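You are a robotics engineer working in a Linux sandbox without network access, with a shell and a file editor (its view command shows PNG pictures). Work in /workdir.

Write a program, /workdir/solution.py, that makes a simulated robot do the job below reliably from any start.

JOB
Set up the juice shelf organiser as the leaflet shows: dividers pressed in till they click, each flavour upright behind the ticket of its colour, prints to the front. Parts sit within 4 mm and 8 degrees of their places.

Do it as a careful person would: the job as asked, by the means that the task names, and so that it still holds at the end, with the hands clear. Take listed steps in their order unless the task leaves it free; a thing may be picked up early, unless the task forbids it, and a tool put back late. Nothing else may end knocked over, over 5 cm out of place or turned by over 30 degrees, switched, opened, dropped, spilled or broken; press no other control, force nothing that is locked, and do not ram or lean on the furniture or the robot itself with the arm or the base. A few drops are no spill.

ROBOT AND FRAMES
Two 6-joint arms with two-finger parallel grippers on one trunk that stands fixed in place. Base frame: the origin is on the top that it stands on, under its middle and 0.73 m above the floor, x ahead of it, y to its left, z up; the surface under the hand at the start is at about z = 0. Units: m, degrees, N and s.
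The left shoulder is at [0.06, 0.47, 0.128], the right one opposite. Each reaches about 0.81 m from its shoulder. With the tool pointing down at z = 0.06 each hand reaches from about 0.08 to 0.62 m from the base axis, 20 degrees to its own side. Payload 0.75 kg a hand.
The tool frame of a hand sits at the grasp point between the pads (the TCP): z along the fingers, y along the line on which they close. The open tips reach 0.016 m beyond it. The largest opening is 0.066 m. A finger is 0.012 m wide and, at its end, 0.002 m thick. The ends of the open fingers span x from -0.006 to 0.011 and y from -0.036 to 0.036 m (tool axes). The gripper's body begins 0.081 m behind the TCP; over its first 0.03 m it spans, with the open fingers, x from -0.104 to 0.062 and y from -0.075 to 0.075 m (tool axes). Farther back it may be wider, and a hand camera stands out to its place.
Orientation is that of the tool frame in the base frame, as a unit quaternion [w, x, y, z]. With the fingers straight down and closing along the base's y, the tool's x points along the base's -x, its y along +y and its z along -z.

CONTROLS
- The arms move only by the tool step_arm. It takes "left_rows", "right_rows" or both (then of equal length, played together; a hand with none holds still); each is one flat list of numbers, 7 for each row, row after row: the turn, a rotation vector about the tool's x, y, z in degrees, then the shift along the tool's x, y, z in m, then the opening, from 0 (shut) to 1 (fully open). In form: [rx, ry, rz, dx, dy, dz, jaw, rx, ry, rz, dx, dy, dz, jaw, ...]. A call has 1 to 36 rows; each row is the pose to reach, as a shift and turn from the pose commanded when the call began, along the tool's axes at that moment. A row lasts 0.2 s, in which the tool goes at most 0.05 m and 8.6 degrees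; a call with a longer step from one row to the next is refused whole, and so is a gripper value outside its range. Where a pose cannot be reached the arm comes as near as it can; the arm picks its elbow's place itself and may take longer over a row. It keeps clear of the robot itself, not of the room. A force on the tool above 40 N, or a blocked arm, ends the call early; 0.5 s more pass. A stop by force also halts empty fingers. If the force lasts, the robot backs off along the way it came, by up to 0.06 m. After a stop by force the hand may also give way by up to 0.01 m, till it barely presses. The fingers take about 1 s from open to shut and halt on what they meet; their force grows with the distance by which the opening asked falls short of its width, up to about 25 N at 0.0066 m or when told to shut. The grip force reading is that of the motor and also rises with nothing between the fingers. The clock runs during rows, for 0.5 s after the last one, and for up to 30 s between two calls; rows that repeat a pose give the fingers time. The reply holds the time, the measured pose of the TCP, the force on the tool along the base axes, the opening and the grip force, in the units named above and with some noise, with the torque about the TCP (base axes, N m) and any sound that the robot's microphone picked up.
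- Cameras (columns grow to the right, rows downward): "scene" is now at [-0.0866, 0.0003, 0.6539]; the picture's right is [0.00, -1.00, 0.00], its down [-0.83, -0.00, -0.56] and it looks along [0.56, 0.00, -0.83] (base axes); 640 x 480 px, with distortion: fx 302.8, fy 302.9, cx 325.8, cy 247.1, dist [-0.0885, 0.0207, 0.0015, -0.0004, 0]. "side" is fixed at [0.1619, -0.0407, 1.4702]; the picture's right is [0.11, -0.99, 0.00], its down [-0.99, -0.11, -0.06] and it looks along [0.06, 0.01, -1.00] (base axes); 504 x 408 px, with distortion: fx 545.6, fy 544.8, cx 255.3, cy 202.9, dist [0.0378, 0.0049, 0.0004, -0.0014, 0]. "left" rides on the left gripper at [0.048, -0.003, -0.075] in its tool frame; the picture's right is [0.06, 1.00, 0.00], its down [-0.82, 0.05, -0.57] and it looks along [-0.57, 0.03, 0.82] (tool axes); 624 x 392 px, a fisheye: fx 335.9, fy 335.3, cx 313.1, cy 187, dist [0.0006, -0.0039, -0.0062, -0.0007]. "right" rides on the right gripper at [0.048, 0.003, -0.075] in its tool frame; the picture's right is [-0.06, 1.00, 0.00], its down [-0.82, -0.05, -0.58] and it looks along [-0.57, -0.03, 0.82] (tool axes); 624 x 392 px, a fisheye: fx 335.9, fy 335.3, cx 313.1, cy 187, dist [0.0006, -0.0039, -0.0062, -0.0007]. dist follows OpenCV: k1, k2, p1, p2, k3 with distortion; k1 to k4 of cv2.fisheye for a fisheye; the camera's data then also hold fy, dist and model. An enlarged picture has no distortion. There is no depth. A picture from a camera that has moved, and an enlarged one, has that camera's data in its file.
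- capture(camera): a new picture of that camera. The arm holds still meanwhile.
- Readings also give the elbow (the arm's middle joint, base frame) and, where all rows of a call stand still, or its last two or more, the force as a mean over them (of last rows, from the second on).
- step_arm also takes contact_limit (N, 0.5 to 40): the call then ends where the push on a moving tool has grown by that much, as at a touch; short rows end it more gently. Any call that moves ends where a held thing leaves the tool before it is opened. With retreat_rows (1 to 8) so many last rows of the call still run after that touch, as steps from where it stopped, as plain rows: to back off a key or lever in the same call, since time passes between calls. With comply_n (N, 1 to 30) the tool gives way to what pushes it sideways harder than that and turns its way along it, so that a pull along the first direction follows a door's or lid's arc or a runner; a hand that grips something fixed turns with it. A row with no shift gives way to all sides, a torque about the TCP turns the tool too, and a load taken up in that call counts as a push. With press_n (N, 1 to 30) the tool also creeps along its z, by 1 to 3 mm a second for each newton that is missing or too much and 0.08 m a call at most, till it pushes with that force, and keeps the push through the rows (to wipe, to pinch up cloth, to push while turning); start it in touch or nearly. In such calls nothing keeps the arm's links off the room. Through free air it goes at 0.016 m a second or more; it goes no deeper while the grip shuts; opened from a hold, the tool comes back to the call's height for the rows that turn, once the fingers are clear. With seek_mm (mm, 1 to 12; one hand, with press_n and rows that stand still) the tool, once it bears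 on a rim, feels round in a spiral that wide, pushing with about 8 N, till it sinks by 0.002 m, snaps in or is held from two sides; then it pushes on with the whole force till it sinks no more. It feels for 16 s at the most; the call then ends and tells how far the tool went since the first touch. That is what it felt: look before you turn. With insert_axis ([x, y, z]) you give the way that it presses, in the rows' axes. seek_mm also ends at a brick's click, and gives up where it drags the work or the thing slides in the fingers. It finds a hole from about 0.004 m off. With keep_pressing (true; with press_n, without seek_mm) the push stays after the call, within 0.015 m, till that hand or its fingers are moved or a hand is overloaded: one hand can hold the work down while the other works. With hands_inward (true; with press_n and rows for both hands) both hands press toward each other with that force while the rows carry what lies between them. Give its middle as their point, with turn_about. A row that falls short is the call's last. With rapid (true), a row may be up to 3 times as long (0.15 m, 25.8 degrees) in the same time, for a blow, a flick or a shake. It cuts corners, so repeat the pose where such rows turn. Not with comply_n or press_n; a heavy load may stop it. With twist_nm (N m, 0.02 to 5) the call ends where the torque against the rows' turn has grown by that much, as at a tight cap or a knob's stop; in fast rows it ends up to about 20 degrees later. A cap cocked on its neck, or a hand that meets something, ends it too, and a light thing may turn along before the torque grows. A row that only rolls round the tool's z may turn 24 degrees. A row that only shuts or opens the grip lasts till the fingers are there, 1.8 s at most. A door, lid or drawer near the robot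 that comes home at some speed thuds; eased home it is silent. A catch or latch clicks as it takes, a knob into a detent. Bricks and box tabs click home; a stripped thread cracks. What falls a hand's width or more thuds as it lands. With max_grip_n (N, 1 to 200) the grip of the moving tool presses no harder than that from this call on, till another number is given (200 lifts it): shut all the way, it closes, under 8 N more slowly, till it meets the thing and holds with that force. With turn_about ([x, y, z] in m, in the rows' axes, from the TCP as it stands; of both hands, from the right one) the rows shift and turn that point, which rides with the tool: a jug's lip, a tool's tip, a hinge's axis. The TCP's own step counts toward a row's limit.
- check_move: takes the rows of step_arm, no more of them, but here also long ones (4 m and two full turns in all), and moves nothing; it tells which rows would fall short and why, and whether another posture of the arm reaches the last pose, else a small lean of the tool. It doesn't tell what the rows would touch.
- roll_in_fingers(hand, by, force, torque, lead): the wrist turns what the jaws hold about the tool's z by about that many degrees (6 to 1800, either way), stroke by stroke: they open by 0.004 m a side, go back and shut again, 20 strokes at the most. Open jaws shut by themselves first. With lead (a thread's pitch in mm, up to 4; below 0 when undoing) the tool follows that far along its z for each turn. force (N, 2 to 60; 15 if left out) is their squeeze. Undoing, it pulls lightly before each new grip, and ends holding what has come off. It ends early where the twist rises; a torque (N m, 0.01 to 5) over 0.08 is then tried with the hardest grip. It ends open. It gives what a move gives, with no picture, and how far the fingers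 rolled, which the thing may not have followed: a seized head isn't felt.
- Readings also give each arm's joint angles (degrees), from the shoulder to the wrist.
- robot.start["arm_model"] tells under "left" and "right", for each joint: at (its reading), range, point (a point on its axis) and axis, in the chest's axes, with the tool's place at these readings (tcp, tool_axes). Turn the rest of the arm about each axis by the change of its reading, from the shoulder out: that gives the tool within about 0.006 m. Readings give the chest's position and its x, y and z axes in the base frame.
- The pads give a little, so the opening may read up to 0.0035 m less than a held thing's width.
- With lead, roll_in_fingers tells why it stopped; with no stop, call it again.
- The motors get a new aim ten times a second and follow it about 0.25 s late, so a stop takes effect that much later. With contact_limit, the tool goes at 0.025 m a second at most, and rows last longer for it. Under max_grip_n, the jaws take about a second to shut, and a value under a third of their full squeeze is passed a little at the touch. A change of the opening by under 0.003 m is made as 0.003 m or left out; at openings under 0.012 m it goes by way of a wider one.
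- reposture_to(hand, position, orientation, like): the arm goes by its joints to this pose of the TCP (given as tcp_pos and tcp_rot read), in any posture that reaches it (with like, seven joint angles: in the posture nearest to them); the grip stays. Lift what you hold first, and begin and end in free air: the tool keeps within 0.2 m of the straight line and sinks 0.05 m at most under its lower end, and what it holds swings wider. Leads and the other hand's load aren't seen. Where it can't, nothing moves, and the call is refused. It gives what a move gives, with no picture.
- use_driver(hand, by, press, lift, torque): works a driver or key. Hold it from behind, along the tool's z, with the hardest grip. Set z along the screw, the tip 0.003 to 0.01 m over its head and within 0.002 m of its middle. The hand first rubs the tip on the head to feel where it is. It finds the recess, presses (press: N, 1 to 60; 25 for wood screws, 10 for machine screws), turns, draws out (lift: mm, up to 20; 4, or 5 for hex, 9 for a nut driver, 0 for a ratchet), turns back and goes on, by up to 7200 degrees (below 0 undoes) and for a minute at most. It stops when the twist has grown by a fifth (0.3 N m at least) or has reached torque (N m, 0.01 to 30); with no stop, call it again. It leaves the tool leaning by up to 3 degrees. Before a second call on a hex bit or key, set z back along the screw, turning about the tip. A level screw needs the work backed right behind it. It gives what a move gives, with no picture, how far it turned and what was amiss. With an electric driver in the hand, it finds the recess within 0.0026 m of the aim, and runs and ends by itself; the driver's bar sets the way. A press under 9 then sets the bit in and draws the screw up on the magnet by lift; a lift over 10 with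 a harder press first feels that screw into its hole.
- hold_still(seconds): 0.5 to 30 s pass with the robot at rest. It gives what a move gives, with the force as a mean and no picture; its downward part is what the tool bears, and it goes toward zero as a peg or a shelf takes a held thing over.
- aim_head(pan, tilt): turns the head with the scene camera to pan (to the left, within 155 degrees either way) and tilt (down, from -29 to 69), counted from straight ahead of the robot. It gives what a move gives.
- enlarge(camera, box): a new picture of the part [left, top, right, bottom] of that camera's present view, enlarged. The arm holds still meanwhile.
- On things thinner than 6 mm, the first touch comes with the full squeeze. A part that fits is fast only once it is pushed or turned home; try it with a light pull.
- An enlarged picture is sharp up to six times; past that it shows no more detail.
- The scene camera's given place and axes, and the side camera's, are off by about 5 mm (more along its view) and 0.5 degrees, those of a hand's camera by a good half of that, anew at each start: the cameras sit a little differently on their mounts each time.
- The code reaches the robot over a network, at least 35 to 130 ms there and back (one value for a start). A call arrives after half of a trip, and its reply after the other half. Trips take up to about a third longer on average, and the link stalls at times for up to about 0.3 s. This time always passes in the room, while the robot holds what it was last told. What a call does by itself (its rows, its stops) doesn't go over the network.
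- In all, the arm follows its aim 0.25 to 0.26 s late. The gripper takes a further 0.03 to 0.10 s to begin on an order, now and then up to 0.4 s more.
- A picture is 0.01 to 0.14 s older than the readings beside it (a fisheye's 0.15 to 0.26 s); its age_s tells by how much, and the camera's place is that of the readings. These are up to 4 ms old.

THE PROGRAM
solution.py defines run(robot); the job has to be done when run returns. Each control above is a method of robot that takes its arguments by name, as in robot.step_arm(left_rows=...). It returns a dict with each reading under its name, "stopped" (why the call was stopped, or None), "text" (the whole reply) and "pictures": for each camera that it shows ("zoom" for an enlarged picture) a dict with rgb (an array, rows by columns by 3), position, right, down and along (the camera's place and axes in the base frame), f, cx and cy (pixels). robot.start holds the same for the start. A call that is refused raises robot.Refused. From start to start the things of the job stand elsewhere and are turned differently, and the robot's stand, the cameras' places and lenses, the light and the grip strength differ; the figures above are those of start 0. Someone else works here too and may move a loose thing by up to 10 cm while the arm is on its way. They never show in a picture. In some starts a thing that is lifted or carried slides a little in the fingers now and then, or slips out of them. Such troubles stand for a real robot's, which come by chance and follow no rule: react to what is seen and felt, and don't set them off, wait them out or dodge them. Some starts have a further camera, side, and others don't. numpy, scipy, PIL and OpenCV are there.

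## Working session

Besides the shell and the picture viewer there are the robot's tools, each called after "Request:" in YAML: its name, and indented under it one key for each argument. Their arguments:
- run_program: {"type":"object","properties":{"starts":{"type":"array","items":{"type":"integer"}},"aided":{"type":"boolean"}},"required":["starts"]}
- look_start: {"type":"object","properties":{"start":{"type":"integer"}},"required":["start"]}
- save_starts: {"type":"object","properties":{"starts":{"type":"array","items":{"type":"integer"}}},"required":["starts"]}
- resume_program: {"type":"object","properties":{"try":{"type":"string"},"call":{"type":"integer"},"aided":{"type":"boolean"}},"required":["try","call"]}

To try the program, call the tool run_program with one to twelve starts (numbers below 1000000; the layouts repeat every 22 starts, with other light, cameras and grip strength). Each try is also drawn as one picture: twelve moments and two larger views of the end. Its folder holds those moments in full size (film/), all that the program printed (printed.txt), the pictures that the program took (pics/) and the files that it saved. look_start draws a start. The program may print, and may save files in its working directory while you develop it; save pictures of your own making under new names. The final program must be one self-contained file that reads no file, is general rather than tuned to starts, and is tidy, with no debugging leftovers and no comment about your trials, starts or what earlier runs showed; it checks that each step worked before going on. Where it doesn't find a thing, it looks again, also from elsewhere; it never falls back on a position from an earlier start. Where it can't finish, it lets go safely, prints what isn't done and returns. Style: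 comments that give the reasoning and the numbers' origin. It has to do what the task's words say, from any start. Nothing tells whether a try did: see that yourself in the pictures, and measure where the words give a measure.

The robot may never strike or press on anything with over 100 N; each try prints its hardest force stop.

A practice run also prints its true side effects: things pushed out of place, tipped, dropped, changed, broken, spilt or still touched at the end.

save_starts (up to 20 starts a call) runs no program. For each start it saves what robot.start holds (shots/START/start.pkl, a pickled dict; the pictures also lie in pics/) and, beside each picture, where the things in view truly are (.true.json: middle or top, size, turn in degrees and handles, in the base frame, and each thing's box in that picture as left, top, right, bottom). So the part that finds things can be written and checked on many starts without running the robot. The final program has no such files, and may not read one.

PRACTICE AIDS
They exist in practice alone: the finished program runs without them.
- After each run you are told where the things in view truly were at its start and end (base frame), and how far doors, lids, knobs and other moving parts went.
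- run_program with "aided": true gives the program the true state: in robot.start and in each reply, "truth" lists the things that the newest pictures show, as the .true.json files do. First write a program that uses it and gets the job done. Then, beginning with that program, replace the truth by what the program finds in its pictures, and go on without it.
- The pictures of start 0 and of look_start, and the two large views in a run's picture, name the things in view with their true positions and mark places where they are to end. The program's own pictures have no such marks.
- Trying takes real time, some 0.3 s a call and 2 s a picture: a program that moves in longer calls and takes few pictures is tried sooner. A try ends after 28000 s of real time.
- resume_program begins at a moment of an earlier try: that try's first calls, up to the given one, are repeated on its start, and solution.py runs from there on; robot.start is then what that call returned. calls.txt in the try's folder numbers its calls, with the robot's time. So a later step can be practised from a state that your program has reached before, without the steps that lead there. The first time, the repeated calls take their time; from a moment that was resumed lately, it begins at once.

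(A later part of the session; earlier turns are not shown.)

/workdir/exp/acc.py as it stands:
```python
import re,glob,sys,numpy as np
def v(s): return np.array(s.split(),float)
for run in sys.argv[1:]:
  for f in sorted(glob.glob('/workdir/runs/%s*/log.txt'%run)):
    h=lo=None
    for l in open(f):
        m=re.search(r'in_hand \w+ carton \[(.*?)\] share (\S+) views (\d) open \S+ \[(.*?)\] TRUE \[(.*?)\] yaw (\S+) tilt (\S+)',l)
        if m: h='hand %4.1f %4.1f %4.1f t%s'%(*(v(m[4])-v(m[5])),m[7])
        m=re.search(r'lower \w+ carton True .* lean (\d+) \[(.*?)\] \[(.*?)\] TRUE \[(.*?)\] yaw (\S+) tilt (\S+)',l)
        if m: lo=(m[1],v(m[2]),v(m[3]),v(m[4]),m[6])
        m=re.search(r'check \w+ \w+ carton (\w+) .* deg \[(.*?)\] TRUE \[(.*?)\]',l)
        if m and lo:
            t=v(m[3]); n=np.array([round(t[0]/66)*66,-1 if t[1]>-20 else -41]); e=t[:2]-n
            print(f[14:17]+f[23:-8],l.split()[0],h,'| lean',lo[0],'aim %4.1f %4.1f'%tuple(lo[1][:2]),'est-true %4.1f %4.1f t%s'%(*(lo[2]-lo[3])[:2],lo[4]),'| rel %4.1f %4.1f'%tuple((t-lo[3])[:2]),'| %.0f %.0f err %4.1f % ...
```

```bash
cd /workdir && cat src/i_plan.py
```

```text
# ------------------------------------------------------------------ grips

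# The tool's pose in the thing's frame, the width between the pads, how much less good it is than the best,
# and whether the thing may be set into the deck with it.
Grip = collections.namedtuple("Grip", "tool width cost final")
# How a hand gets to a thing and away with it: its opening, how far it backs off empty, the shifts that lift the
# thing clear, and how tight all that is.
Access = collections.namedtuple("Access", "opening back lifts cost")
Move = collections.namedtuple("Move", "cost arm body grip goal access")

# Where each part can be pinched: the point (mm), the closing axis, the width (mm), the cost, and whether final.
# Pads on the edges of a plate are set 2 mm towards one face, so that the tips stay off the top if it lies flat.
PINCHES = {
    CARTON: [((0, 0, 99), EX, 46.5, 0, True), ((0, 0, 99), EY, 37, 0.3, False)] +
            [((0, 0, z), axis, width, cost, False) for z, cost in ((64, 0.3), (54, 0.5), (22, 0.5))
             for axis, width in ((EX, 46), (EY, 37))],
    STOP: [((0, -12, 62), EY, 4, 0, True), ((0, -12, 65), EY, 4, 0.1, True), ((0, -12, 60), EX, 36, 0.4, True), ((0, -3, 25), EX, 6, 0.5, True)] +
          [((x, -12, 62), EY, 4, 0.2, True) for x in (-8, 8)] +
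          [((0, y, z), EX, 36, 0.7, True) for y in (-13.5, -10.2) for z in (60, 42)] +
          [((0, 0, 5), EX, 16, 1.0, False), ((0, 4, 13), EX, 36, 1.0, False), ((0, 0, 5), EY, 22, 1.0, False)],
    DIVIDER: [((0, 0, 35), EX, 4, 0, True)],
    TICKET: [((0, 0, 32), EY, 4, 0, True)],
}
# A carton of 0.2 kg needs 2 N or so; a hard grip would dent it.
SQUEEZE = collections.defaultdict(lambda: 200, {CARTON: 9})


@functools.lru_cache(maxsize=None)
def grips(shape):
    """Each pinch from all round its closing axis, as far as the fingers and the palm stay clear of the thing.
    It is less good if they wouldn't when 2.5 mm too low."""
    found, thing = [], Pieces([Body(shape, np.eye(4))])
    for point, axis, width, cost, final in PINCHES[shape]:
        first = -EZ if axis[2] == 0 else -EX
        for y, angle in itertools.product((axis, -axis), np.radians(np.arange(0, 360, 10))):
            z = rot(axis * angle) @ first
            R = np.array([np.cross(y, z), y, z]).T
            tool = pose(R, np.array(point) * MM - R @ PADS)
            if min(thing.gap(hand_bodies(tool, (width + more) * MM)) for more in (2, 8)) > 0:
                tight = thing.gap(hand_bodies(shift(z=-2.5 * MM) @ tool, (width + 2) * MM)) < 0
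                found.append(Grip(tool, width * MM, cost + 0.3 * tight, final and z[2] < -math.cos(52 * DEG)))
    return found


def stance_costs(arm, shape, poses, tools):
    """How awkward it is for an arm to have a thing at some poses with the tool at some poses on it, whatever is
    around; infinite where it can't be.  The two arrays are broadcast against each other."""
    tools = poses @ tools
    lean = np.arccos(np.clip(-tools[..., 2, 2], -1, 1))
    spare = np.minimum(arm.spare(tools), arm.spare(shift(z=0.035) @ tools))
    # Pads hardly resist a swing, so a carton has to hang under them or be held at its middle.
    lever = np.linalg.norm((tools @ np.r_[PADS, 1] - poses @ np.r_[shape.middle, 1])[..., :2], axis=-1)
    possible = (lean < 72 * DEG) & (spare > 0) & ((lever < 11 * MM) | (shape is not CARTON))
    short = (shape is CARTON) * (arm.spare(shift(z=TALLEST) @ tools) < 0)  # it can't be lifted over another one
    return np.where(possible, lean_cost(lean) + 0.6 * np.maximum(0, 1 - spare / (15 * DEG)) + 0.35 * short, math.inf)


def lean_cost(lean):
    return 0.6 * (lean / (45 * DEG)) ** 2


def access(space, body, grip, T, plays, reserve=0.0):
    """The Access to a thing at T, or None.  The fingers open by the best of the `plays` on each side.
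    The arm has to have `reserve` metres of its reach left."""
    arm, tool, own = space.arm, T @ grip.tool, Pieces([body.at(T)])
    q = arm.joints(tool)
    if q is None or space.gap(q, grip.width) < 0.2 * MM or space.arm_gap(q) < 4 * MM:
        return None

    def reached(pose_):
        there = arm.joints(shift(*reserve * unit((pose_ - arm.shoulder)[:3, 3])) @ pose_)
        return there is not None and np.abs(there - q).max() < 60 * DEG and space.arm_gap(there) > 4 * MM

    openings = [min(FULL_OPENING, grip.width + 2 * play * MM) for play in plays]
    # A thing that has swung in the pads may seem to run into the fingers.
    grace = 2 * MM - min(0, own.gap(hand_bodies(tool, openings[-1])))
    room = [min(space.hand_gap(tool, w), (w - grip.width) / 2, own.gap(hand_bodies(tool, w)) + grace) for w in openings]
    opening, gap = next((w, r) for w, r in zip(openings, room) if r > max(room) - 0.4 * MM)
    if gap < 0.2 * MM:
        return None
    for back in np.array([15, 30, 45, 60, 80, 100, 125]) * MM:
        there = tool @ shift(z=-back)
        free = min(space.hand_gap(there, opening), own.gap(hand_bodies(there, opening)) + grace)
        if free < min(gap, 2 * MM) - MM or not reached(there):
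            return None
        if back > 0.04 and free > 11 * MM:
            break
    else:
        return None

    def gaps(offset):
        moved = shift(*offset)
        return space.things.each_gap(hand_bodies(moved @ tool, grip.width) + [body.at(moved @ T)])

    # Nothing may come nearer to the thing than it is to begin with, or than 2 mm, give or take 1 mm.
    floor = np.minimum(gaps(0 * EZ), 2 * MM) - MM
    sideways = [rot(EZ * (yaw_of(T) + k * math.pi / 2)) @ EX * 0.02 for k in range(4)]
    for up in np.array([14, 27, 40, 54, 75, 100, 135])[:, None] * MM * EZ:
        if (gaps(up) < floor).any() or not reached(shift(*up) @ tool):
            return None
        for lifts in [[up]] + [[up, up + step] for step in sideways] if up[2] > 0.02 else ():
            if gaps(lifts[-1]).min() > 11.5 * MM and (len(lifts) == 1 or (gaps(sum(lifts) / 2) >= floor).all() and
                                                      reached(shift(*lifts[-1]) @ tool)):
                return Access(opening, back, lifts, 0.25 * max(0, 5 - gap / MM))
    return None


# ------------------------------------------------------------------ choosing moves

TAKING, LEAVING = (9, 6, 4, 2.5), (4, 2.5)  # mm of play on each side of a thing


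class Planner:
    def __init__(self, world):
        self.world = world
        self.failures = collections.Counter()  # makes the next try a different one
        self.used_spots = collections.defaultdict(list)  # if a thing has to be set aside again, that spot was no good

    def best(self, bodies, goals, final, arms=None, without=()):
        """The best Move of one of the bodies to one of the goals (cost, pose), or None."""
        extras, poses = np.array([cost for cost, _ in goals]), np.reshape([T for _, T in goals], (-1, 4, 4))
        takes = []
        for arm, body in itertools.product(arms or self.world.arms, bodies if goals else ()):
            if arm.held is not body and (arm.held or body not in self.world.things):
                continue
            choices = [arm.grip] if arm.held else [grip for grip in grips(body.shape) if grip.final or not final]
            tools, costs = np.array([grip.tool for grip in choices]), np.zeros(len(choices))
            if not arm.held:
                # Of equal grips, that is better which the hand is already turned for.
                turned = np.arccos(np.clip((np.sum(arm.T[:3, :3] * (body.T @ tools)[:, :3, :3], (1, 2)) - 1) / 2, -1, 1))
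                costs = (stance_costs(arm, body.shape, body.T, tools) + 0.3 * np.minimum(1, turned / (30 * DEG)) +
                         [grip.cost + self.failures[body, id(grip)] for grip in choices])
            space = self.world.own_space(arm, body, *without)
            takes += [(costs[k] + extras + stance_costs(arm, body.shape, poses, tools[k]), space, body, choices[k])
                      for k in np.flatnonzero(costs < math.inf)]
        best, tried = Move(math.inf, *[None] * 5), 0
        for costs, space, body, grip in sorted(takes, key=lambda take: take[0].min()):
            if costs.min() >= best.cost or tried > 50:
                break
            way = None if space.arm.held else access(space, body, grip, body.T, TAKING)
            if way or space.arm.held:
                # The thing may turn out to sit otherwise in the fingers, for which some reach is kept in hand.
                costs, tried, reserve = costs + (way.cost if way else 0), tried + 1, 7 * MM if way else 0
                for k in np.argsort(costs)[:12]:
                    there = costs[k] < best.cost and access(space, body, grip, poses[k], LEAVING, reserve)
                    if there and costs[k] + there.cost < best.cost:
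                        best = Move(costs[k] + there.cost, space.arm, body, grip, poses[k], way)
        return best if best.arm else None

    def free_poses(self, body, ups, kept_clear):
        """Poses of a thing, each with a cost, that have room around them and lie wholly on the top or on one plate."""
        world, cell = self.world, 5 * MM
        origin = np.array([REACHED[0][0], REACHED[1][0]])
        taken = np.zeros([int(np.ptp(span) / cell) for span in REACHED[::-1]], np.uint8)
        pedestals = [arm.bodies()[0] for arm in world.arms]
        for other in world.bodies(body) + world.fixed + pedestals + self.used_spots[body] + list(kept_clear):
            for k, solid in enumerate(other.shape.solids):
                hull = cv2.convexHull(np.round((apply(other.T, solid.core)[:, :2] - origin) / cell).astype(np.int32))
                if k == 0 and other in (world.tray, world.board):
                    cv2.polylines(taken, [hull], True, 1)
                else:
                    cv2.fillConvexPoly(taken, hull, 1)
        distances = cv2.distanceTransform(1 - taken, cv2.DIST_L2, 5) * cell

        def room(points):
            return lookup(distances, (np.reshape(points, (1, -1, 2)) - origin) / cell).min()

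        # Both arms work well within these bounds, and the cloths lie beyond them.
        spots = sorted((15 * max(0, 0.08 - room((x, y))) + 1.5 * math.dist((x, y), body.middle[:2]), x, y)
                       for x, y in itertools.product(np.arange(0.12, 0.47, 0.01), np.arange(-0.38, 0.385, 0.01))
                       if room((x, y)) > 0.032 and 0.2 < min(math.dist((x, y), arm.shoulder[:2, 3]) for arm in world.arms) < 0.5)
        chosen, poses = [], []
        for cost, x, y in spots:
            if len(chosen) < 10 and all(math.dist((x, y), other) > 0.06 for other in chosen):
                chosen.append((x, y))
                for R in turns_about_z(ups, 30):
                    place = np.array([x, y, level_at((x, y), world.flats) - (body.shape.rim @ R[2]).min()])
                    T = pose(R, place - R @ body.shape.middle * [1, 1, 0])
                    moved = apart(T, body.T)[0] > 0.02 or apart(T, body.T)[1] > 20 * DEG
                    if moved and room(apply(T, body.shape.rim[::5])[:, :2]) > 0.01:
                        poses.append((cost, T))
        return poses

    def raising_costs(self, body, poses):
        """How awkward it would be to stand a thing up again if it lay at each of some poses."""
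        handy = [grip for grip in grips(body.shape) if grip.tool[2, 2] < -0.6]
        tools, spaces = np.array([grip.tool for grip in handy]), [self.world.own_space(arm, body) for arm in self.world.arms]
        own = [grip.cost + lean_cost(math.acos(min(1, -grip.tool[2, 2]))) for grip in handy]
        for T in poses:
            costs = np.array([own + stance_costs(space.arm, body.shape, T, tools) for space in spaces])
            costs[:, np.abs(tools[:, :3, 1] @ T[2, :3]) > 0.3] = math.inf  # one finger would have to get under it
            best = zip(*np.unravel_index(np.argsort(costs, axis=None)[:4], costs.shape))
            yield next((costs[a, k] for a, k in best if costs[a, k] < 2.5 and all(
                spaces[a].hand_gap(T @ tools[k] @ shift(z=-back), handy[k].width + 0.012) > 2 * MM for back in (0, 0.05))), math.inf)

    def aside(self, body, kept_clear=(), without=(), arms=None):
        """A Move that stands a thing on a free spot, or failing that, lays it down so that it can be stood up.
        A plate can stand only in a slot."""
        if body.shape in PLATES:
            return self.best([body], [(0, T) for T in self.world.vacant_slots(body.shape, self.world.tray, self.world.things)], True, arms, without)
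        move = self.best([body], self.free_poses(body, [EZ], kept_clear), False, arms, without)
        if not move:
            goals = self.free_poses(body, face_ups(body.shape), kept_clear)
            costs = self.raising_costs(body, [T for _, T in goals])
            move = self.best([body], [(a + b, T) for (a, T), b in zip(goals, costs) if b < math.inf], False, arms, without)
        return move

    @staticmethod
    def swept(move):
        """The hand and its load at steps of their way, where they take a thing and where they leave it."""
        bodies = []
        for T, step in itertools.product((move.body.T, move.goal), np.linspace(0, 0.06, 4)):
            bodies += hand_bodies(T @ move.grip.tool @ shift(z=-step), min(FULL_OPENING, move.grip.width + 8 * MM))
            bodies += [move.body.at(shift(z=step) @ T)]
        return bodies

    def burdens(self, body, loose):
        """The loose things that lie or lean on a body."""
        touching = Pieces([b for b in loose if b is not body]).near([body], 3 * MM)
        return [b for b in touching if unsteadiness(b, [f for f in self.world.flats if f is not body]) > 2 * MM]

    # -- the deck

    def ticket_reach(self, T):
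        """How far the arm by the tray has to reach to the tickets' slots in a deck at T, while any are on the tray.
        Leaning the hand doesn't help there, since it can lean only in the ticket's plane."""
        world = self.world
        if all(body.on is world.deck for body in world.things if body.shape is TICKET):
            return 0.0
        shoulder = min((arm.parts()[0][:2, 3] for arm in world.arms), key=lambda p: math.dist(p, world.tray.middle[:2]))
        return max(math.dist(shoulder, apply(T, (x * MM, -66 * MM, 0))[:2]) for x in LANES)

    def is_handy(self, T):
        return (0.19 < T[0, 3] < 0.255 and abs(T[1, 3]) < 0.055 and abs(math.sin(yaw_of(T))) < math.sin(17 * DEG) and
                self.ticket_reach(T) < 0.568)

    def work_places(self):
        """Poses of the deck, with costs, in which both arms reach all of it with the tool nearly upright: its long
        side points away from the robot, midway between the shoulders and as near as the head's post allows."""
        places = [(4 * abs(x - 0.22) + 8 * abs(y) + abs(yaw) / 40, flat_pose(x, y, 0, yaw * DEG + flip))
                  for x in (0.205, 0.22, 0.24) for y in (-0.04, -0.025, -0.012, 0, 0.012, 0.025, 0.04)
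                  for yaw in (-12, 0, 12) for flip in (0, math.pi)]
        return [(cost + 8 * max(0, self.ticket_reach(T) - 0.52), T) for cost, T in places if self.ticket_reach(T) < 0.555]

    def deck_way(self, loose):
        """The poses along which to slide the deck to a work place, and the loose things that are in the way."""
        world, start, options = self.world, self.world.deck.T, []
        riders = [b for b in world.things if b.on is world.deck and b not in loose]
        hard = Pieces(world.bodies(world.deck, *loose, *riders) + world.fixed)
        floor = np.minimum(hard.each_gap([world.deck]), 9 * MM) - 2 * MM
        for cost, goal in self.work_places():
            angle = wrap(yaw_of(goal) - yaw_of(start))
            for pivot in (None, goal[:2, 3], start[:2, 3], (0.22, -0.03), (0.22, 0.03), (0.27, 0), (0.32, 0)):
                way = [start, goal] if pivot is None else [start, *(flat_pose(*pivot, 0, yaw_of(T)) for T in (start, goal)), goal]
                length = sum(apart(a, b)[0] for a, b in zip(way, way[1:]))
                options.append((cost + 0.25 * abs(angle) + length, way))
        best = (math.inf, None, [])
        for cost, way in sorted(options, key=lambda o: o[0]):
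            if cost >= best[0]:
                break
            poses = [nudge(a, between(a, b) * t) for a, b in zip(way, way[1:])
                     for t in np.linspace(0, 1, 2 + int((apart(a, b)[0] + 0.14 * apart(a, b)[1]) / 0.012))[1:]]
            if all((hard.each_gap([world.deck.at(T)]) >= floor).all() for T in poses):
                met = Pieces(loose).near([world.deck.at(T) for T in [start] + poses], 12 * MM)
                if cost + 0.8 * len(met) < best[0]:
                    best = (cost + 0.8 * len(met), poses, met)
        return best[1:]

    def deck_grip(self, poses, loose):
        """An arm and a Grip for sliding the deck, and the loose things that are in the hand's way.
        The fingers go 9 mm into two of the sockets, or pinch a divider that has clicked in."""
        world, deck = self.world, self.world.deck
        choices = [Grip(shift(x * MM, 36 * MM, 10 * MM) @ turn(EX, lean * DEG) @ pointing_down(0, 0, 0, side * math.pi / 2) @
                        shift(*-PADS), 49.4 * MM, abs(lean) / 20, False)
                   for x in (-33, 33) for side in (-1, 1) for lean in (0, -10, 10, -20, 20)]
        options = [(arm, grip, None) for arm in world.arms for grip in choices]
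        for body in world.things:
            if body.on is deck and body.shape is DIVIDER and body not in loose:
                options += [(arm, grip._replace(tool=inv(deck.T) @ body.T @ grip.tool, cost=1), body)
                            for arm in world.arms for grip in grips(DIVIDER) if grip.tool[2, 2] < -0.9]
        found = []
        for arm, grip, handle in options:
            if arm.held:
                continue
            opening = grip.width + 7 * MM
            tools = [T @ grip.tool for T in [shift(z=0.05) @ deck.T, deck.T] + poses[::2] + [shift(z=0.05) @ poses[-1]]]
            path = [arm.joints(T) for T in tools]
            if any(q is None for q in path) or np.abs(np.diff(path, axis=0)).max() > 40 * DEG:
                continue
            riders = [b for b in world.things if b.on is deck and b not in loose]
            space = world.own_space(arm, deck, *loose, *riders)
            if (Pieces([b for b in riders if b is not handle]).gap(hand_bodies(tools[1], opening)) > MM and
                    all(space.gap(q, opening) > 3 * MM for q in path)):
                met = Pieces(loose).near([b for T in tools for b in hand_bodies(T, opening)], 8 * MM)
                spare = arm.spare(np.array(tools)).min()
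                found.append((grip.cost + 2 * len(met) + max(0, 1 - spare / (20 * DEG)), arm, grip, met))
        return min(found, key=lambda f: f[0])[1:] if found else None
```

```bash
cd /workdir && ./py exp/p1.py 12 2>&1 | tail -5; sed -n '/^def covered/,$p' src/d_find.py
```

```text
   routes 38 time 5 max 0.2 tolls 3.5 legs 2.8 tight []
12 left 0 15s deck 180 y 0 tray 0.37 l:deck0 [fill327 guav 0.31,-0.44] r:guav49>40*
def covered(view, bodies):
    canvas = np.zeros(view.rgb.shape[:2], np.float32)
    for body in bodies:
        silhouette(view, body, canvas)
    return canvas


def find_loose(view, shape, wanted, others, supports):
    """Looks for cartons or back stops; `wanted` lists their tints.  The plainest is taken first, and what it covers
    no longer counts for or against the rest, so that half-hidden things are found too."""
    wanted, found, tried = list(wanted), [], []
    unseen = covered(view, view.blockers + [b for b in others if b.tint])
    robot = cv2.blur(covered(view, view.blockers), (int(0.08 * view.f),) * 2) > 0.02  # its model may be two degrees off
    while wanted:
        for tint in set(wanted):
            like = tints(view)[tint] * (1 - cv2.dilate(unseen, np.ones((7, 7))))
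            places = seeds(view, like, *((0.03, 0.16) if tint == "stop" else (0.045, 0.1)))
            places = [p for p in places if in_reach(view.on_level(p, 0.03)) and
                      not (tint == "stop" and robot[int(p[1]), int(p[0])])]
            for seed in places[:12]:
                if all(t != tint or np.linalg.norm(seed - s) > 0.012 * view.f for t, s, _ in tried):
                    tried.append((tint, seed, fit_near(view, shape, tint, seed, others + found, supports, unseen)[0]))
        fits = [fit for tint, _, fit in tried if tint in wanted and fit[1] > 0.25]
        if not fits:
            break
        _, share, body = max(fits, key=lambda fit: fit[0])
        body.doubtful = share < 0.42
        wanted.remove(body.tint)
        found.append(body)
        silhouette(view, body, unseen)
        middle = view.project(body.middle)
        tried = [t for t in tried if np.linalg.norm(t[1] - middle) > 0.16 * view.f]
    return found


def find_fallen(view, before, plate, others):
    """The likeliest poses of a plate that has fallen from its pose, as a list of one or none.  It is much the colour
    of the top, so it is told by what is new since an earlier picture from the same place."""
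    ratio = np.subtract(*(np.log(cv2.GaussianBlur(rgb.astype(np.float32), (0, 0), 1.2) + 5) for rgb in (view.rgb, before)))
    # The light and the exposure change smoothly from place to place; a plate changes it by a fifth or more.
    ratio -= cv2.resize(cv2.medianBlur(np.ascontiguousarray(ratio[::48, ::48]), 5), ratio.shape[1::-1])
    known = cv2.dilate(covered(view, [b for b in others if b.shape.size < 0.1]), np.ones((5, 5)))
    like = tints(view)["new"] = np.clip(np.abs(ratio).max(2) / 0.08 - 1, 0, 1) * (1 - known)
    unseen = covered(view, view.blockers + [b for b in others if b.shape in (CARTON, STOP)])
    places = [(math.dist(view.on_level(seed, 0.02)[:2], plate.middle[:2]), *seed)
              for size in (0.6, 1.2) for seed in seeds(view, like, size * plate.shape.size, 0.04)]
    fits = [fit_near(view, plate.shape, "new", np.array(seed), others, others, unseen, 16)[0]
            for distance, *seed in sorted(places)[:8] if distance < 0.2]
    return [body.T for _, share, body in sorted(fits, key=lambda fit: -fit[0])[:1] if share > 0.3]


def best_of(views, body, starts, others, beliefs, reaches=(10, 6, 4, 3, 3)):
    """Fits a body's edges from each of some poses, and leaves it at the best fit, whose share is returned.
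    Its tint isn't used: close up, faces mirror what is around them."""
    others, found = [b for b in others if b is not body], []
    for T in starts:
        trial = Body(body.shape, T)
        held_to = beliefs(trial)
        align(views, [trial], others, [trial], held_to, reaches, most=250)
        total, share = evidence(views, trial, others)
        doubt = sum(np.sum(errors(trial.T) ** 2) for _, errors in held_to)
        found.append((total - 1.5 * MM * doubt, share, trial.T))
    _, share, body.T = max(found, key=lambda f: f[0])
    return share


def in_slot(body):
    return body.shape in PLATES and tilt_of(body.T) < 8 * DEG and not body.fallen


def fit_in_hole(views, body, T, others, metres=0.7 * MM):
    """Fits a part that stands in a hole at T.  That holds its foot, but a slot's play lets a plate lean by 5 degrees."""
    upright, along = flat_pose(*T[:3, 3], yaw_of(T)), np.eye(3)[body.shape.corners.max(0)[:2].argmax()]
    starts = [upright @ turn(along, a * DEG) for a in ((0, -2, 2, -4, 4) if body.shape in PLATES else (0,))]
    return best_of(views, body, starts, others, lambda b: [near_to(b, b.T, metres, 0.6 * DEG)], (6, 4, 3, 3))


def turn_dot_back(view, carton, others):
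    """A carton's two wide faces look alike, but the foil dot for the straw is by its back right corner.
    Turns the pose about if need be, and returns whether the dot was seen."""
    spots = apply(carton.T, np.array([[(s * (13.3 + x), s * (11 + y), 120.2) for x, y in
                                       ((0, 0), (2, 0), (-2, 0), (0, 2), (0, -2))] for s in (1, -1)]) * MM)
    eye, uv = view.T[:3, 3], view.project(spots)
    blockers = [b for b in others if b is not carton] + view.blockers
    if carton.T[:3, 2] @ unit(eye - spots[0, 0]) < 0.3 or not view.shows(uv).all() or hidden(spots[:, 0], eye, blockers).any():
        return False
    colours = lookup(view.rgb, uv).mean(1) + 1
    grey = colours.min(1) / colours.max(1)  # about 0.85 for foil, 0.2 to 0.6 for the print
    if grey[1] > grey[0]:
        carton.T = carton.T @ turn(EZ, math.pi)
    return abs(grey[0] - grey[1]) > 0.12


def read_ticket(view, ticket, others):
    """A ticket is nearly square, and blank on its back.  Turns its pose to agree with the face that a picture shows."""
    eye, middle, fits = view.T[:3, 3], shift(*TICKET.middle), []
    facing = ticket.T[:3, 1] @ unit(ticket.middle - eye)
    front = ticket.T @ turn(EZ, 0 if facing > 0 else math.pi)
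    for quarters in range(4):
        T = front @ middle @ turn(EY, quarters * math.pi / 2) @ inv(middle)
        points = apply(T, TICKET_PRINT[:, :3])
        uv = view.project(points)
        seen = view.shows(uv) & ~hidden(points, eye, [b for b in others if b is not ticket] + view.blockers)
        if abs(facing) < 0.3 or seen.mean() < 0.5:
            return
        colours = lookup(view.rgb, uv[None])[0][seen] + 10
        fits.append((np.polyfit(TICKET_PRINT[seen, 3], 1 - colours.min(1) / colours.max(1), 1)[0], T))
    contrast, T = max(fits, key=lambda fit: fit[0])
    ticket.unread = contrast < 0.15  # it is 0.35 or more for the print
    ticket.T = front @ turn(EZ, math.pi) if ticket.unread else T


def flavours_at(view, patches, blockers):
    """Shares the flavours out among three patches of points, by their tints."""
    scores = []
    for points in patches:
        seen = ~hidden(points, view.T[:3, 3], blockers + view.blockers)
        uv = view.project(points)[None]
        scores.append({name: lookup(tints(view)[name], uv)[0] @ seen / (seen.sum() + 5) for name in FLAVOURS})
    return max(itertools.permutations(FLAVOURS), key=lambda order: sum(s[name] for s, name in zip(scores, order)))


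def patch_on(T, xs, y, zs):
    return apply(T, np.array([(x, y, z) for x in np.linspace(*xs, 12) for z in np.linspace(*zs, 6)]) * MM)


def seen_share(view, body, others):
    """How much of a thing's outline isn't hidden."""
    bare = view.on(view.rig)
    bare.blockers = []
    return Outline(view, body, others).length.sum() / (Outline(bare, body, []).length.sum() + MM)


def find_again(view, flat, others):
    """The best fit of a flat thing that has been moved."""
    if flat.shape is DECK:
        return find_deck(view, others)
    plates = search_flat(wood_view(view), WOOD_PATCH, 8 * MM, yaw_of(flat.T) + np.radians(np.arange(-44, 45, 2)), 4)
    return jiggled(view, best_fit(view, flat.shape, [T for T in plates if apart(T, flat.T)[0] < 0.15] + [flat.T],
                                  others, flat.name), others)
```

```bash
cd /workdir && ./mk 7000 && cat exp/tail.py | head -80 && cat ev && df -h /workdir | tail -1
```

```text
# ---- dev only: logging
class Proxy:
    def __init__(s,r,n=0): s.r=r; s.n=n; s.start=r.start; s.Refused=r.Refused; s.t=0; s.truth=[]
    def __getattr__(s,k):
        f=getattr(s.r,k)
        def call(**a):
            s.n+=1
            try: out=f(**a)
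            except s.Refused as e: L('REFUSED',k,str(e)[:300]); raise
            s.t=out.get('time',s.t); s.truth=out.get('truth') or s.truth
            if out.get('stopped'): L('STOPPED',k,out['stopped'][:200])
            for l in out['text'].splitlines():
                if l.startswith('heard'): L(l[:80])
            return out
        return call
def L(*a):
    with open('log.txt','a') as h: h.write('%d %.0f '%(R.n,R.t)+' '.join('%.2f'%x if isinstance(x,float) else str(x) for x in a)+'\n')
def V(d): return '['+' '.join('%.1f'%x for x in d)+']'
def D6(A,B): return V(between(np.eye(4),inv(A)@B)/np.array([MM]*3+[DEG]*3))
def shot(tag,views,bodies,others):
    for k,v in enumerate(views): cv2.imwrite(f'dbg/{R.n:04d}_{tag}{k}.jpg',overlay(v,bodies,others))
def hook(cls,name):
    def deco(g):
        f=getattr(cls,name); setattr(cls,name,lambda *a,**k:g(f,*a,**k))
    return deco
def true_in_deck(body):
    d=[t for t in R.truth if t['name']=='lane deck']; c=[t for t in R.truth if np.linalg.norm(np.array(t.get('centre',[9,9,9]))-body.middle)<.02]
    if not d or not c: return ''
    D=flat_pose(*d[0]['centre'][:2],0,d[0]['yaw']*DEG)
    return 'TRUE '+V(apply(inv(D),c[0]['centre'])/MM)+' yaw %.0f tilt %s'%(wrap((c[0]['yaw']-d[0]['yaw'])*DEG)/DEG,c[0].get('tilt'))
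@hook(World,'look')
def _(f,W,arm,flat=None,point=None):
    T=flat and flat.T; pic=Arm.picture
    def keep(*a): W.last=pic(*a); return W.last
    Arm.picture=keep
    try: v=f(W,arm,flat,point)
    except Trouble:
        dump((W.last,W.bodies(),flat),f'dbg/{R.n:04d}_lookfail.pkl'); shot('lookfail',[W.last],[flat],W.bodies()); raise
    finally: Arm.picture=pic
    if flat: L(' look',flat.name,D6(T,flat.T),'local',D6(arm.modelled(arm.q),arm.T),'sup %.2f %d'%(v.share,support([v],flat,W.bodies(),1.6)[1]))
    return v
@hook(World,'look_at')
def _(f,W,arm,b):
    T=b.T
    try: return f(W,arm,b)
    finally:
        L(' look_at',b.name,D6(T,b.T),'share %.2f'%evidence([W.last],b.at(b.T),W.bodies(b))[1]); shot('at',[W.last],[b],W.bodies()); dump((W.last,W.bodies(b),b,T),f'dbg/{R.n:04d}_at.pkl')
@hook(World,'look_in_hand')
def _(f,W,arm,views):
    g=arm.grip; s=f(W,arm,views); b=arm.held
    L(' in_hand',b.name,D6(inv(g.tool),inv(arm.grip.tool)),'share',s,'views',len(views),'open %.1f'%(arm.opening/MM),held_truth(W,arm)); shot('hand',views,[b.at(arm.T@inv(arm.grip.tool))],W.bodies()); dump((views,W.bodies(),b,arm.T,g,arm.grip,W.deck,arm.opening),f'dbg/{R.n:04d}_hand.pkl')
    return s
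@hook(Job,'grip')
def _(f,J,arm,b,g,o,over):
    L('grip',arm.hand,b.name,V(b.middle/MM),'at',V(apply(g.tool,PADS)/MM),'w %.0f lean %.0f open %.0f'%(g.width/MM,180-tilt_of(b.T@g.tool)/DEG,o/MM))
    try: return f(J,arm,b,g,o,over)
    finally: L(' gripped %.1f'%(arm.opening/MM),D6(b.T@g.tool,arm.T))
GOAL=[None]
@hook(Arm,'follow')
def _(f,arm,*legs,**k):
    try: return f(arm,*legs,**k)
    finally:
        G=GOAL[0]
        if G is not None and k.get('push') is not None: L('   f',k['push'],D6(G,arm.T@inv(arm.grip.tool)),V(arm.reply[arm.hand+'_force']))
def _low(f,J,arm,goal,*a):
    GOAL[0]=goal
    try: r=f(J,arm,goal,*a)
    finally: GOAL[0]=None
    L(' lower',arm.held.name,r is not None and r is not False and bool(np.any(r)),V(goal[:3,3]/MM),'lean %.0f'%(180-tilt_of(arm.T)/DEG),D6(goal,arm.T@inv(arm.grip.tool)),held_truth(J.world,arm)); return r
hook(Job,'insert')(_low); hook(Job,'set_down')(_low)
@hook(World,'search')
def _(f,W,view,*a):
    m=list(W.missing); f(W,view,*a)
    if m and view is not W.table: shot('hunt',[view],W.things,W.bodies()); dump((view,W.bodies(),m),f'dbg/{R.n:04d}_hunt.pkl')
    if m and W.deck.on is None and len(m)<9: L(' search',[(b.name,V(b.middle/MM),'%.0f'%(tilt_of(b.T)/DEG),'%.2f'%evidence([view],b,W.bodies())[1]) for b in m if b not in W.missing],len(W.missing))
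@hook(Job,'check')
def _(f,J,seat,b,arm=None):
    try: return f(J,seat,b,arm)
    finally:
        d,a=seat.error(J.world.deck,b); L(' check',seat.name,seat.part is b,'%.1f mm %.1f deg'%(d/MM,a/DEG),V(apply(inv(J.world.deck.T),b.middle)/MM),true_in_deck(b))
#!/bin/sh
# ./ev RUN : notable events
grep -e PRINT -e 'survey missing \[.[a-z]' -e ' check' -e 'lower.*False' -e STOPPED -e REFUSED -e Error -e 'heard: [^s]' /workdir/runs/$1/log.txt | grep -v 'check.*True 0.0' | sed 's/Looking again//; s/ yaw.*//; s/PRINT //; s/ carton//; s/ deg / /; s/ [0-9]*\.[0-9]\]/]/g' | awk '{k=$3$4$5$6$7; c[k]++; if(c[k]<=2 || $3=="check") {$2=""; print}}' | cut -c1-120
/dev/vda        252G  8.5G   73G  11% /
```

Request:
run_program:
  starts: [38,39,40,41]
  aided: true

```text
start 38: the program ran to its end; ended at 1233 s after 557 calls; force stops 0; side effects: none; picture: runs/031_start38/film.png
truly, at the start (base frame, m): lane deck middle [0.286, 0.014, 0.008], turned 88.0 degrees; back stop middle [0.322, 0.358, 0.044], turned 70.0 degrees; back stop middle [0.336, 0.208, 0.036], turned -134.0 degrees; back stop middle [0.47, 0.208, 0.036], turned 164.0 degrees; guava shelf ticket middle [0.25, 0.326, 0.031], turned -96.0 degrees; litchi shelf ticket middle [0.266, 0.475, 0.031], turned -96.0 degrees; orange shelf ticket middle [0.258, 0.4, 0.031], turned -96.0 degrees; guava drink carton middle [0.168, -0.145, 0.06], turned -175.0 degrees; litchi drink carton middle [0.268, -0.234, 0.068], turned -30.0 degrees; orange drink carton middle [0.143, -0.333, 0.024], turned 41.0 degrees; guava drink carton middle [0.547, -0.497, 0.021], turned 5.0 degrees; litchi drink carton middle [0.494, -0.165, 0.068], turned -117.0 degrees; orange drink carton middle [0.481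, -0.312, 0.068], turned 61.0 degrees; lane divider middle [0.438, 0.487, 0.034], turned -96.0 degrees; lane divider middle [0.434, 0.451, 0.034], turned -96.0 degrees; lane divider middle [0.43, 0.415, 0.034], turned -96.0 degrees
truly, at the end (base frame, m): lane deck middle [0.233, 0.005, 0.008], turned 167.0 degrees; back stop middle [0.289, -0.044, 0.042], turned 167.0 degrees; back stop middle [0.161, -0.014, 0.042], turned 167.0 degrees; back stop middle [0.225, -0.029, 0.042], turned 167.0 degrees; guava shelf ticket middle [0.312, 0.054, 0.027], turned 167.0 degrees; litchi shelf ticket middle [0.248, 0.07, 0.027], turned 167.0 degrees; orange shelf ticket middle [0.184, 0.084, 0.027], turned 167.0 degrees; guava drink carton middle [0.296, -0.009, 0.076], turned 167.0 degrees; litchi drink carton middle [0.232, 0.006, 0.076], turned 167.0 degrees; orange drink carton middle [0.177, 0.059, 0.076], turned 167.0 degrees; guava drink carton middle [0.307, 0.029, 0.076], turned 166.0 degrees; litchi drink carton middle [0.243, 0.044, 0.076], turned 167.0 degrees; orange drink carton middle [0.17, 0.021, 0.076], turned 165.0 degrees; lane divider middle [0.137, 0.028, 0.03], turned 167.0 degrees; lane divider middle [0.201, 0.013, 0.03], turned 167.0 degrees; lane divider middle [0.265, -0.002, 0.03], turned 167.0 degrees
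The organiser is set up.
calls 557 robot 1232 s wall 1887 s mem 648 MB

start 39: the program ran to its end; ended at 1257 s after 561 calls; force stops 0; side effects: none; picture: runs/031_start39/film.png
truly, at the start (base frame, m): lane deck middle [0.314, 0.021, 0.008], turned 159.0 degrees; back stop middle [0.32, 0.32, 0.044], turned 160.0 degrees; back stop middle [0.321, 0.476, 0.044], turned -179.0 degrees; back stop middle [0.396, 0.323, 0.044], turned -23.0 degrees; guava shelf ticket middle [0.268, 0.288, 0.031], turned -88.0 degrees; litchi shelf ticket middle [0.263, 0.438, 0.031], turned -88.0 degrees; orange shelf ticket middle [0.266, 0.363, 0.031], turned -88.0 degrees; guava drink carton middle [0.121, -0.32, 0.06], turned 50.0 degrees; litchi drink carton middle [0.133, -0.144, 0.024], turned 160.0 degrees; orange drink carton middle [0.144, -0.22, 0.06], turned -8.0 degrees; guava drink carton middle [0.448, -0.169, 0.068], turned -10.0 degrees; litchi drink carton middle [0.477, -0.277, 0.068], turned -25.0 degrees; orange drink carton middle [0.355, -0.267, 0.068], turned 18.0 degrees; lane divider middle [0.432, 0.473, 0.034], turned -88.0 degrees; lane divider middle [0.434, 0.437, 0.034], turned -88.0 degrees; lane divider middle [0.435, 0.401, 0.034], turned -88.0 degrees
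truly, at the end (base frame, m): lane deck middle [0.232, 0.002, 0.008], turned 177.0 degrees; back stop middle [0.23, -0.033, 0.042], turned 177.0 degrees; back stop middle [0.296, -0.036, 0.042], turned 177.0 degrees; back stop middle [0.164, -0.03, 0.042], turned 177.0 degrees; guava shelf ticket middle [0.301, 0.065, 0.027], turned 177.0 degrees; litchi shelf ticket middle [0.235, 0.068, 0.027], turned 177.0 degrees; orange shelf ticket middle [0.17, 0.071, 0.027], turned 177.0 degrees; guava drink carton middle [0.299, 0.0, 0.076], turned 177.0 degrees; litchi drink carton middle [0.235, 0.044, 0.076], turned 177.0 degrees; orange drink carton middle [0.169, 0.048, 0.076], turned 177.0 degrees; guava drink carton middle [0.302, 0.041, 0.076], turned 177.0 degrees; litchi drink carton middle [0.233, 0.002, 0.076], turned 177.0 degrees; orange drink carton middle [0.166, 0.005, 0.076], turned 176.0 degrees; lane divider middle [0.133, 0.007, 0.03], turned 177.0 degrees; lane divider middle [0.199, 0.004, 0.03], turned 177.0 degrees; lane divider middle [0.265, 0.001, 0.03], turned 177.0 degrees
The organiser is set up.
calls 561 robot 1256 s wall 1499 s mem 687 MB

start 40: the program ran to its end; ended at 1670 s after 794 calls; force stops 0; side effects: none; picture: runs/031_start40/film.png
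truly, at the start (base frame, m): lane deck middle [0.3, 0.044, 0.008], turned 24.0 degrees; back stop middle [0.533, 0.312, 0.014], turned 169.0 degrees; back stop middle [0.4, 0.288, 0.043], turned -83.0 degrees; back stop middle [0.315, 0.342, 0.044], turned 78.0 degrees; guava shelf ticket middle [0.253, 0.237, 0.031], turned -87.0 degrees; litchi shelf ticket middle [0.246, 0.387, 0.031], turned -87.0 degrees; orange shelf ticket middle [0.25, 0.312, 0.031], turned -87.0 degrees; guava drink carton middle [0.155, -0.196, 0.019], turned -48.0 degrees; litchi drink carton middle [0.26, -0.388, 0.068], turned -42.0 degrees; orange drink carton middle [0.075, -0.239, 0.06], turned 53.0 degrees; guava drink carton middle [0.349, -0.36, 0.068], turned 33.0 degrees; litchi drink carton middle [0.506, -0.391, 0.068], turned 68.0 degrees; orange drink carton middle [0.388, -0.066, 0.019], turned -29.0 degrees; lane divider middle [0.414, 0.425, 0.034], turned -87.0 degrees; lane divider middle [0.416, 0.389, 0.034], turned -87.0 degrees; lane divider middle [0.418, 0.353, 0.034], turned -87.0 degrees
truly, at the end (base frame, m): lane deck middle [0.23, 0.036, 0.008], turned 5.0 degrees; back stop middle [0.293, 0.076, 0.042], turned 4.0 degrees; back stop middle [0.227, 0.071, 0.042], turned 5.0 degrees; back stop middle [0.161, 0.065, 0.042], turned 5.0 degrees; guava shelf ticket middle [0.171, -0.035, 0.027], turned 5.0 degrees; litchi shelf ticket middle [0.236, -0.03, 0.027], turned 5.0 degrees; orange shelf ticket middle [0.301, -0.026, 0.027], turned 5.0 degrees; guava drink carton middle [0.168, -0.011, 0.076], turned 5.0 degrees; litchi drink carton middle [0.233, -0.005, 0.076], turned 5.0 degrees; orange drink carton middle [0.3, -0.002, 0.076], turned 6.0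 degrees; guava drink carton middle [0.167, 0.03, 0.076], turned 4.0 degrees; litchi drink carton middle [0.23, 0.035, 0.076], turned 5.0 degrees; orange drink carton middle [0.296, 0.042, 0.076], turned 4.0 degrees; lane divider middle [0.263, 0.038, 0.03], turned -175.0 degrees; lane divider middle [0.197, 0.033, 0.03], turned -175.0 degrees; lane divider middle [0.132, 0.027, 0.03], turned -175.0 degrees
Looking again: the left hand has met something
Looking again: the left hand has met something
Looking again: the left hand has met something
Looking again: the left hand has met something
The organiser is set up.
calls 794 robot 1670 s wall 2094 s mem 658 MB

start 41: the program ran to its end; ended at 1262 s after 575 calls; force stops 0; side effects: none; picture: runs/031_start41/film.png
truly, at the start (base frame, m): lane deck middle [0.301, 0.026, 0.008], turned -100.0 degrees; back stop middle [0.463, 0.186, 0.014], turned -29.0 degrees; back stop middle [0.332, 0.214, 0.036], turned -89.0 degrees; back stop middle [0.384, 0.238, 0.045], turned -151.0 degrees; guava shelf ticket middle [0.263, 0.287, 0.031], turned -91.0 degrees; litchi shelf ticket middle [0.267, 0.437, 0.031], turned -91.0 degrees; orange shelf ticket middle [0.265, 0.362, 0.031], turned -91.0 degrees; guava drink carton middle [0.25, -0.177, 0.068], turned -53.0 degrees; litchi drink carton middle [0.272, -0.497, 0.024], turned -25.0 degrees; orange drink carton middle [0.225, -0.275, 0.068], turned 1.0 degrees; guava drink carton middle [0.349, -0.153, 0.068], turned 42.0 degrees; litchi drink carton middle [0.496, -0.152, 0.068], turned -168.0 degrees; orange drink carton middle [0.385, -0.358, 0.068], turned -57.0 degrees; lane divider middle [0.438, 0.462, 0.034], turned -91.0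 degrees; lane divider middle [0.437, 0.426, 0.034], turned -91.0 degrees; lane divider middle [0.436, 0.39, 0.034], turned -91.0 degrees
truly, at the end (base frame, m): lane deck middle [0.224, 0.011, 0.008], turned -169.0 degrees; back stop middle [0.165, -0.036, 0.042], turned -170.0 degrees; back stop middle [0.295, -0.012, 0.042], turned -168.0 degrees; back stop middle [0.231, -0.024, 0.042], turned -169.0 degrees; guava shelf ticket middle [0.277, 0.088, 0.027], turned -169.0 degrees; litchi shelf ticket middle [0.211, 0.076, 0.027], turned -169.0 degrees; orange shelf ticket middle [0.147, 0.064, 0.027], turned -169.0 degrees; guava drink carton middle [0.289, 0.023, 0.076], turned -168.0 degrees; litchi drink carton middle [0.215, 0.052, 0.076], turned -170.0 degrees; orange drink carton middle [0.159, -0.002, 0.076], turned -168.0 degrees; guava drink carton middle [0.28, 0.064, 0.076], turned -170.0 degrees; litchi drink carton middle [0.222, 0.013, 0.076], turned -170.0 degrees; orange drink carton middle [0.151, 0.038, 0.076], turned -170.0 degrees; lane divider middle [0.127, -0.008, 0.03], turned -169.0 degrees; lane divider middle [0.192, 0.004, 0.03], turned -170.0 degrees; lane divider middle [0.256, 0.017, 0.03], turned -169.0 degrees
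The organiser is set up.
calls 575 robot 1262 s wall 1550 s mem 655 MB
```

```bash
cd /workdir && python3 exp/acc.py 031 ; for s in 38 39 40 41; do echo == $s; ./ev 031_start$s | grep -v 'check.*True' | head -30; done
```

```text
03138 340 hand  0.0  0.3 -1.7 t1 | lean 10 aim  0.8 -1.7 est-true -0.7  1.0 t1 | rel -0.2  1.0 | -66 -1 err  1.5  0.5 = 1.6 T
03138 368 hand  0.7  1.1 -0.4 t1 | lean 10 aim  0.8 -0.2 est-true  0.0  1.6 t0 | rel  1.0  0.3 | 0 -1 err  1.2  0.3 = 1.2 T
03138 399 hand -0.4  1.5 -0.5 t0 | lean 10 aim -0.8 -2.2 est-true  0.2  0.8 t1 | rel  0.0  0.0 | 66 -1 err -1.0 -0.4 = 1.1 T
03138 447 hand  0.1  1.1 -1.1 t0 | lean 20 aim -1.5  1.0 est-true  0.2 -0.5 t0 | rel  0.0  0.0 | -66 -41 err -0.7  1.0 = 1.2 T
03138 495 hand  0.2  0.5  0.0 t1 | lean 10 aim -0.4  0.3 est-true  0.1  0.0 t0 | rel -0.3  1.0 | 0 -41 err -1.0  0.8 = 1.3 T
03138 544 hand  0.1  0.9 -1.4 t1 | lean 10 aim  0.5  0.2 est-true -0.2 -0.3 t0 | rel  0.7  1.2 | 66 -41 err  0.7  1.0 = 1.2 T
03139 325 hand  0.3  1.0 -0.4 t1 | lean 10 aim -0.5 -0.4 est-true  0.1  1.4 t0 | rel  0.0  0.0 | -66 -1 err -1.0 -0.5 = 1.1 T
03139 360 hand  0.2  0.2 -0.9 t2 | lean 2 aim  0.9  0.5 est-true  0.8 -0.4 t2 | rel -0.1  2.0 | 0 -1 err -1.1  2.9 = 3.1 F
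03139 387 hand -0.3  0.3 -0.7 t0 | lean 0 aim -1.1  0.4 est-true -0.1  0.7 t0 | rel  0.0  0.0 | 0 -1 err -1.0  0.9 = 1.3 T
03139 421 hand  0.2  1.1 -0.5 t0 | lean 1 aim  0.8  1.8 est-true -0.1 -0.5 t1 | rel  0.1 -1.0 | 66 -1 err  0.1  1.5 = 1.5 T
03139 469 hand -0.3  0.7 -0.3 t0 | lean 21 aim -1.4 -0.2 est-true  0.7  1.1 t0 | rel  0.0  0.0 | -66 -41 err -1.9 -1.6 = 2.5 T
03139 522 hand  0.6  0.6 -0.6 t1 | lean 10 aim -0.9  0.2 est-true -0.2  0.6 t0 | rel  0.0  0.0 | 0 -41 err -0.8 -1.1 = 1.4 T
03139 548 hand  0.2  0.1  0.9 t0 | lean 11 aim -0.9 -1.7 est-true -0.1 -0.5 t0 | rel  0.0  0.0 | 66 -41 err -0.7 -1.6 = 1.7 T
03140 463 hand -0.7  0.9 -0.6 t0 | lean 11 aim  2.0  0.8 est-true -0.1  0.2 t0 | rel  1.0 -0.1 | -66 -1 err  2.7  0.5 = 2.7 T
03140 498 hand -0.8  0.3 -0.9 t1 | lean 11 aim -0.2  0.5 est-true -0.4  0.9 t0 | rel  0.0  0.0 | 0 -1 err -0.1  0.0 = 0.1 T
03140 524 hand -0.4  1.2 -0.5 t1 | lean 1 aim -0.3  0.6 est-true -0.7  1.0 t1 | rel  0.0  0.0 | 66 -1 err  0.3  1.2 = 1.2 T
03140 600 hand -0.6  0.7 -0.9 t0 | lean 1 aim  0.6  1.0 est-true  0.2  0.2 t0 | rel  0.0  0.0 | -66 -41 err  0.1 -0.4 = 0.4 T
03140 626 hand -0.5  0.6 -0.7 t1 | lean 1 aim -0.3  0.6 est-true -0.6  0.4 t0 | rel -1.0  0.1 | 0 -41 err -0.6 -0.1 = 0.6 T
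03140 663 hand -0.6  0.8 -0.1 t1 | lean 10 aim  0.4 -1.0 est-true -0.2  1.4 t0 | rel  0.0  0.0 | 66 -41 err  0.4 -3.0 = 3.0 F
03140 699 hand -0.5  1.3  0.0 t0 | lean 10 aim -0.4 -1.4 est-true -0.8  2.0 t0 | rel  0.0  0.0 | 66 -41 err  0.3 -4.0 = 4.0 F
03140 734 hand -0.6  1.0 -1.3 t1 | lean 10 aim  1.9  1.6 est-true -0.4  0.9 t1 | rel  2.0 -0.1 | 66 -41 err  3.6 -1.2 = 3.8 F
03140 781 hand -0.1  1.0 -0.5 t1 | lean 10 aim  0.2  0.6 est-true -0.7  0.8 t0 | rel -0.1 -1.0 | 66 -41 err  0.4 -3.0 = 3.0 T
03141 364 hand  0.7 -0.9  0.5 t1 | lean 20 aim  0.8 -0.2 est-true  0.2 -1.7 t1 | rel  0.2  1.0 | -66 -1 err  0.3  3.6 = 3.6 F
03141 392 hand -0.3  0.0 -0.2 t0 | lean 10 aim -0.1  1.2 est-true  0.0  0.1 t0 | rel  0.0  0.0 | -66 -1 err -0.1  1.6 = 1.6 T
03141 419 hand  0.5  1.6  0.5 t0 | lean 10 aim  1.4 -1.8 est-true -0.6  0.6 t0 | rel  0.0  0.0 | 0 -1 err  1.6 -1.3 = 2.1 T
03141 448 hand  0.5  0.7  0.2 t1 | lean 2 aim -0.8  0.4 est-true -0.6  1.0 t0 | rel  0.2  1.0 | 66 -1 err  0.3  1.4 = 1.4 T
03141 481 hand  0.7 -0.5 -0.5 t1 | lean 21 aim  0.6 -2.9 est-true -0.4 -0.8 t0 | rel  0.2  1.0 | -66 -41 err  0.9 -0.3 = 0.9 T
03141 536 hand  0.6  0.0 -0.6 t0 | lean 21 aim  1.3 -2.1 est-true -0.8 -0.2 t0 | rel  0.0  0.0 | 0 -41 err  1.0 -1.0 = 1.4 T
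03141 562 hand  0.4  0.0 -3.2 t1 | lean 9 aim -0.2  1.5 est-true  0.5 -0.4 t0 | rel  1.0 -0.2 | 66 -41 err  0.5  0.6 = 0.8 T
== 38
557  The organiser is set up.
== 39
360  check back litchi False 3.4 mm 0.4 [-0.6 1.9] TRUE [-1.1 1.9]
561  The organiser is set up.
== 40
63  : the left hand has met something
364  : the left hand has met something
663  check front orange False 3.0 mm 0.7 [66.8 -43.7] TRUE [66.4 -44.0]
699  check front orange False 3.5 mm 1.0 [66.1 -44.5] TRUE [66.3 -45.0]
734  check front orange False 3.8 mm 0.7 [69.5 -41.3] TRUE [69.6 -42.2]
794  The organiser is set up.
== 41
210  lower back stop False [222.8 -33.8] lean 10 [-0.1 -1.5 8.1 -0.1 -0.0] [-0.1 34.6] TRUE [-0.2 35.7]
364  check back guava False 3.5 mm 0.7 [-65.7 2.5] TRUE [-65.7 2.6]
575  The organiser is set up.
```

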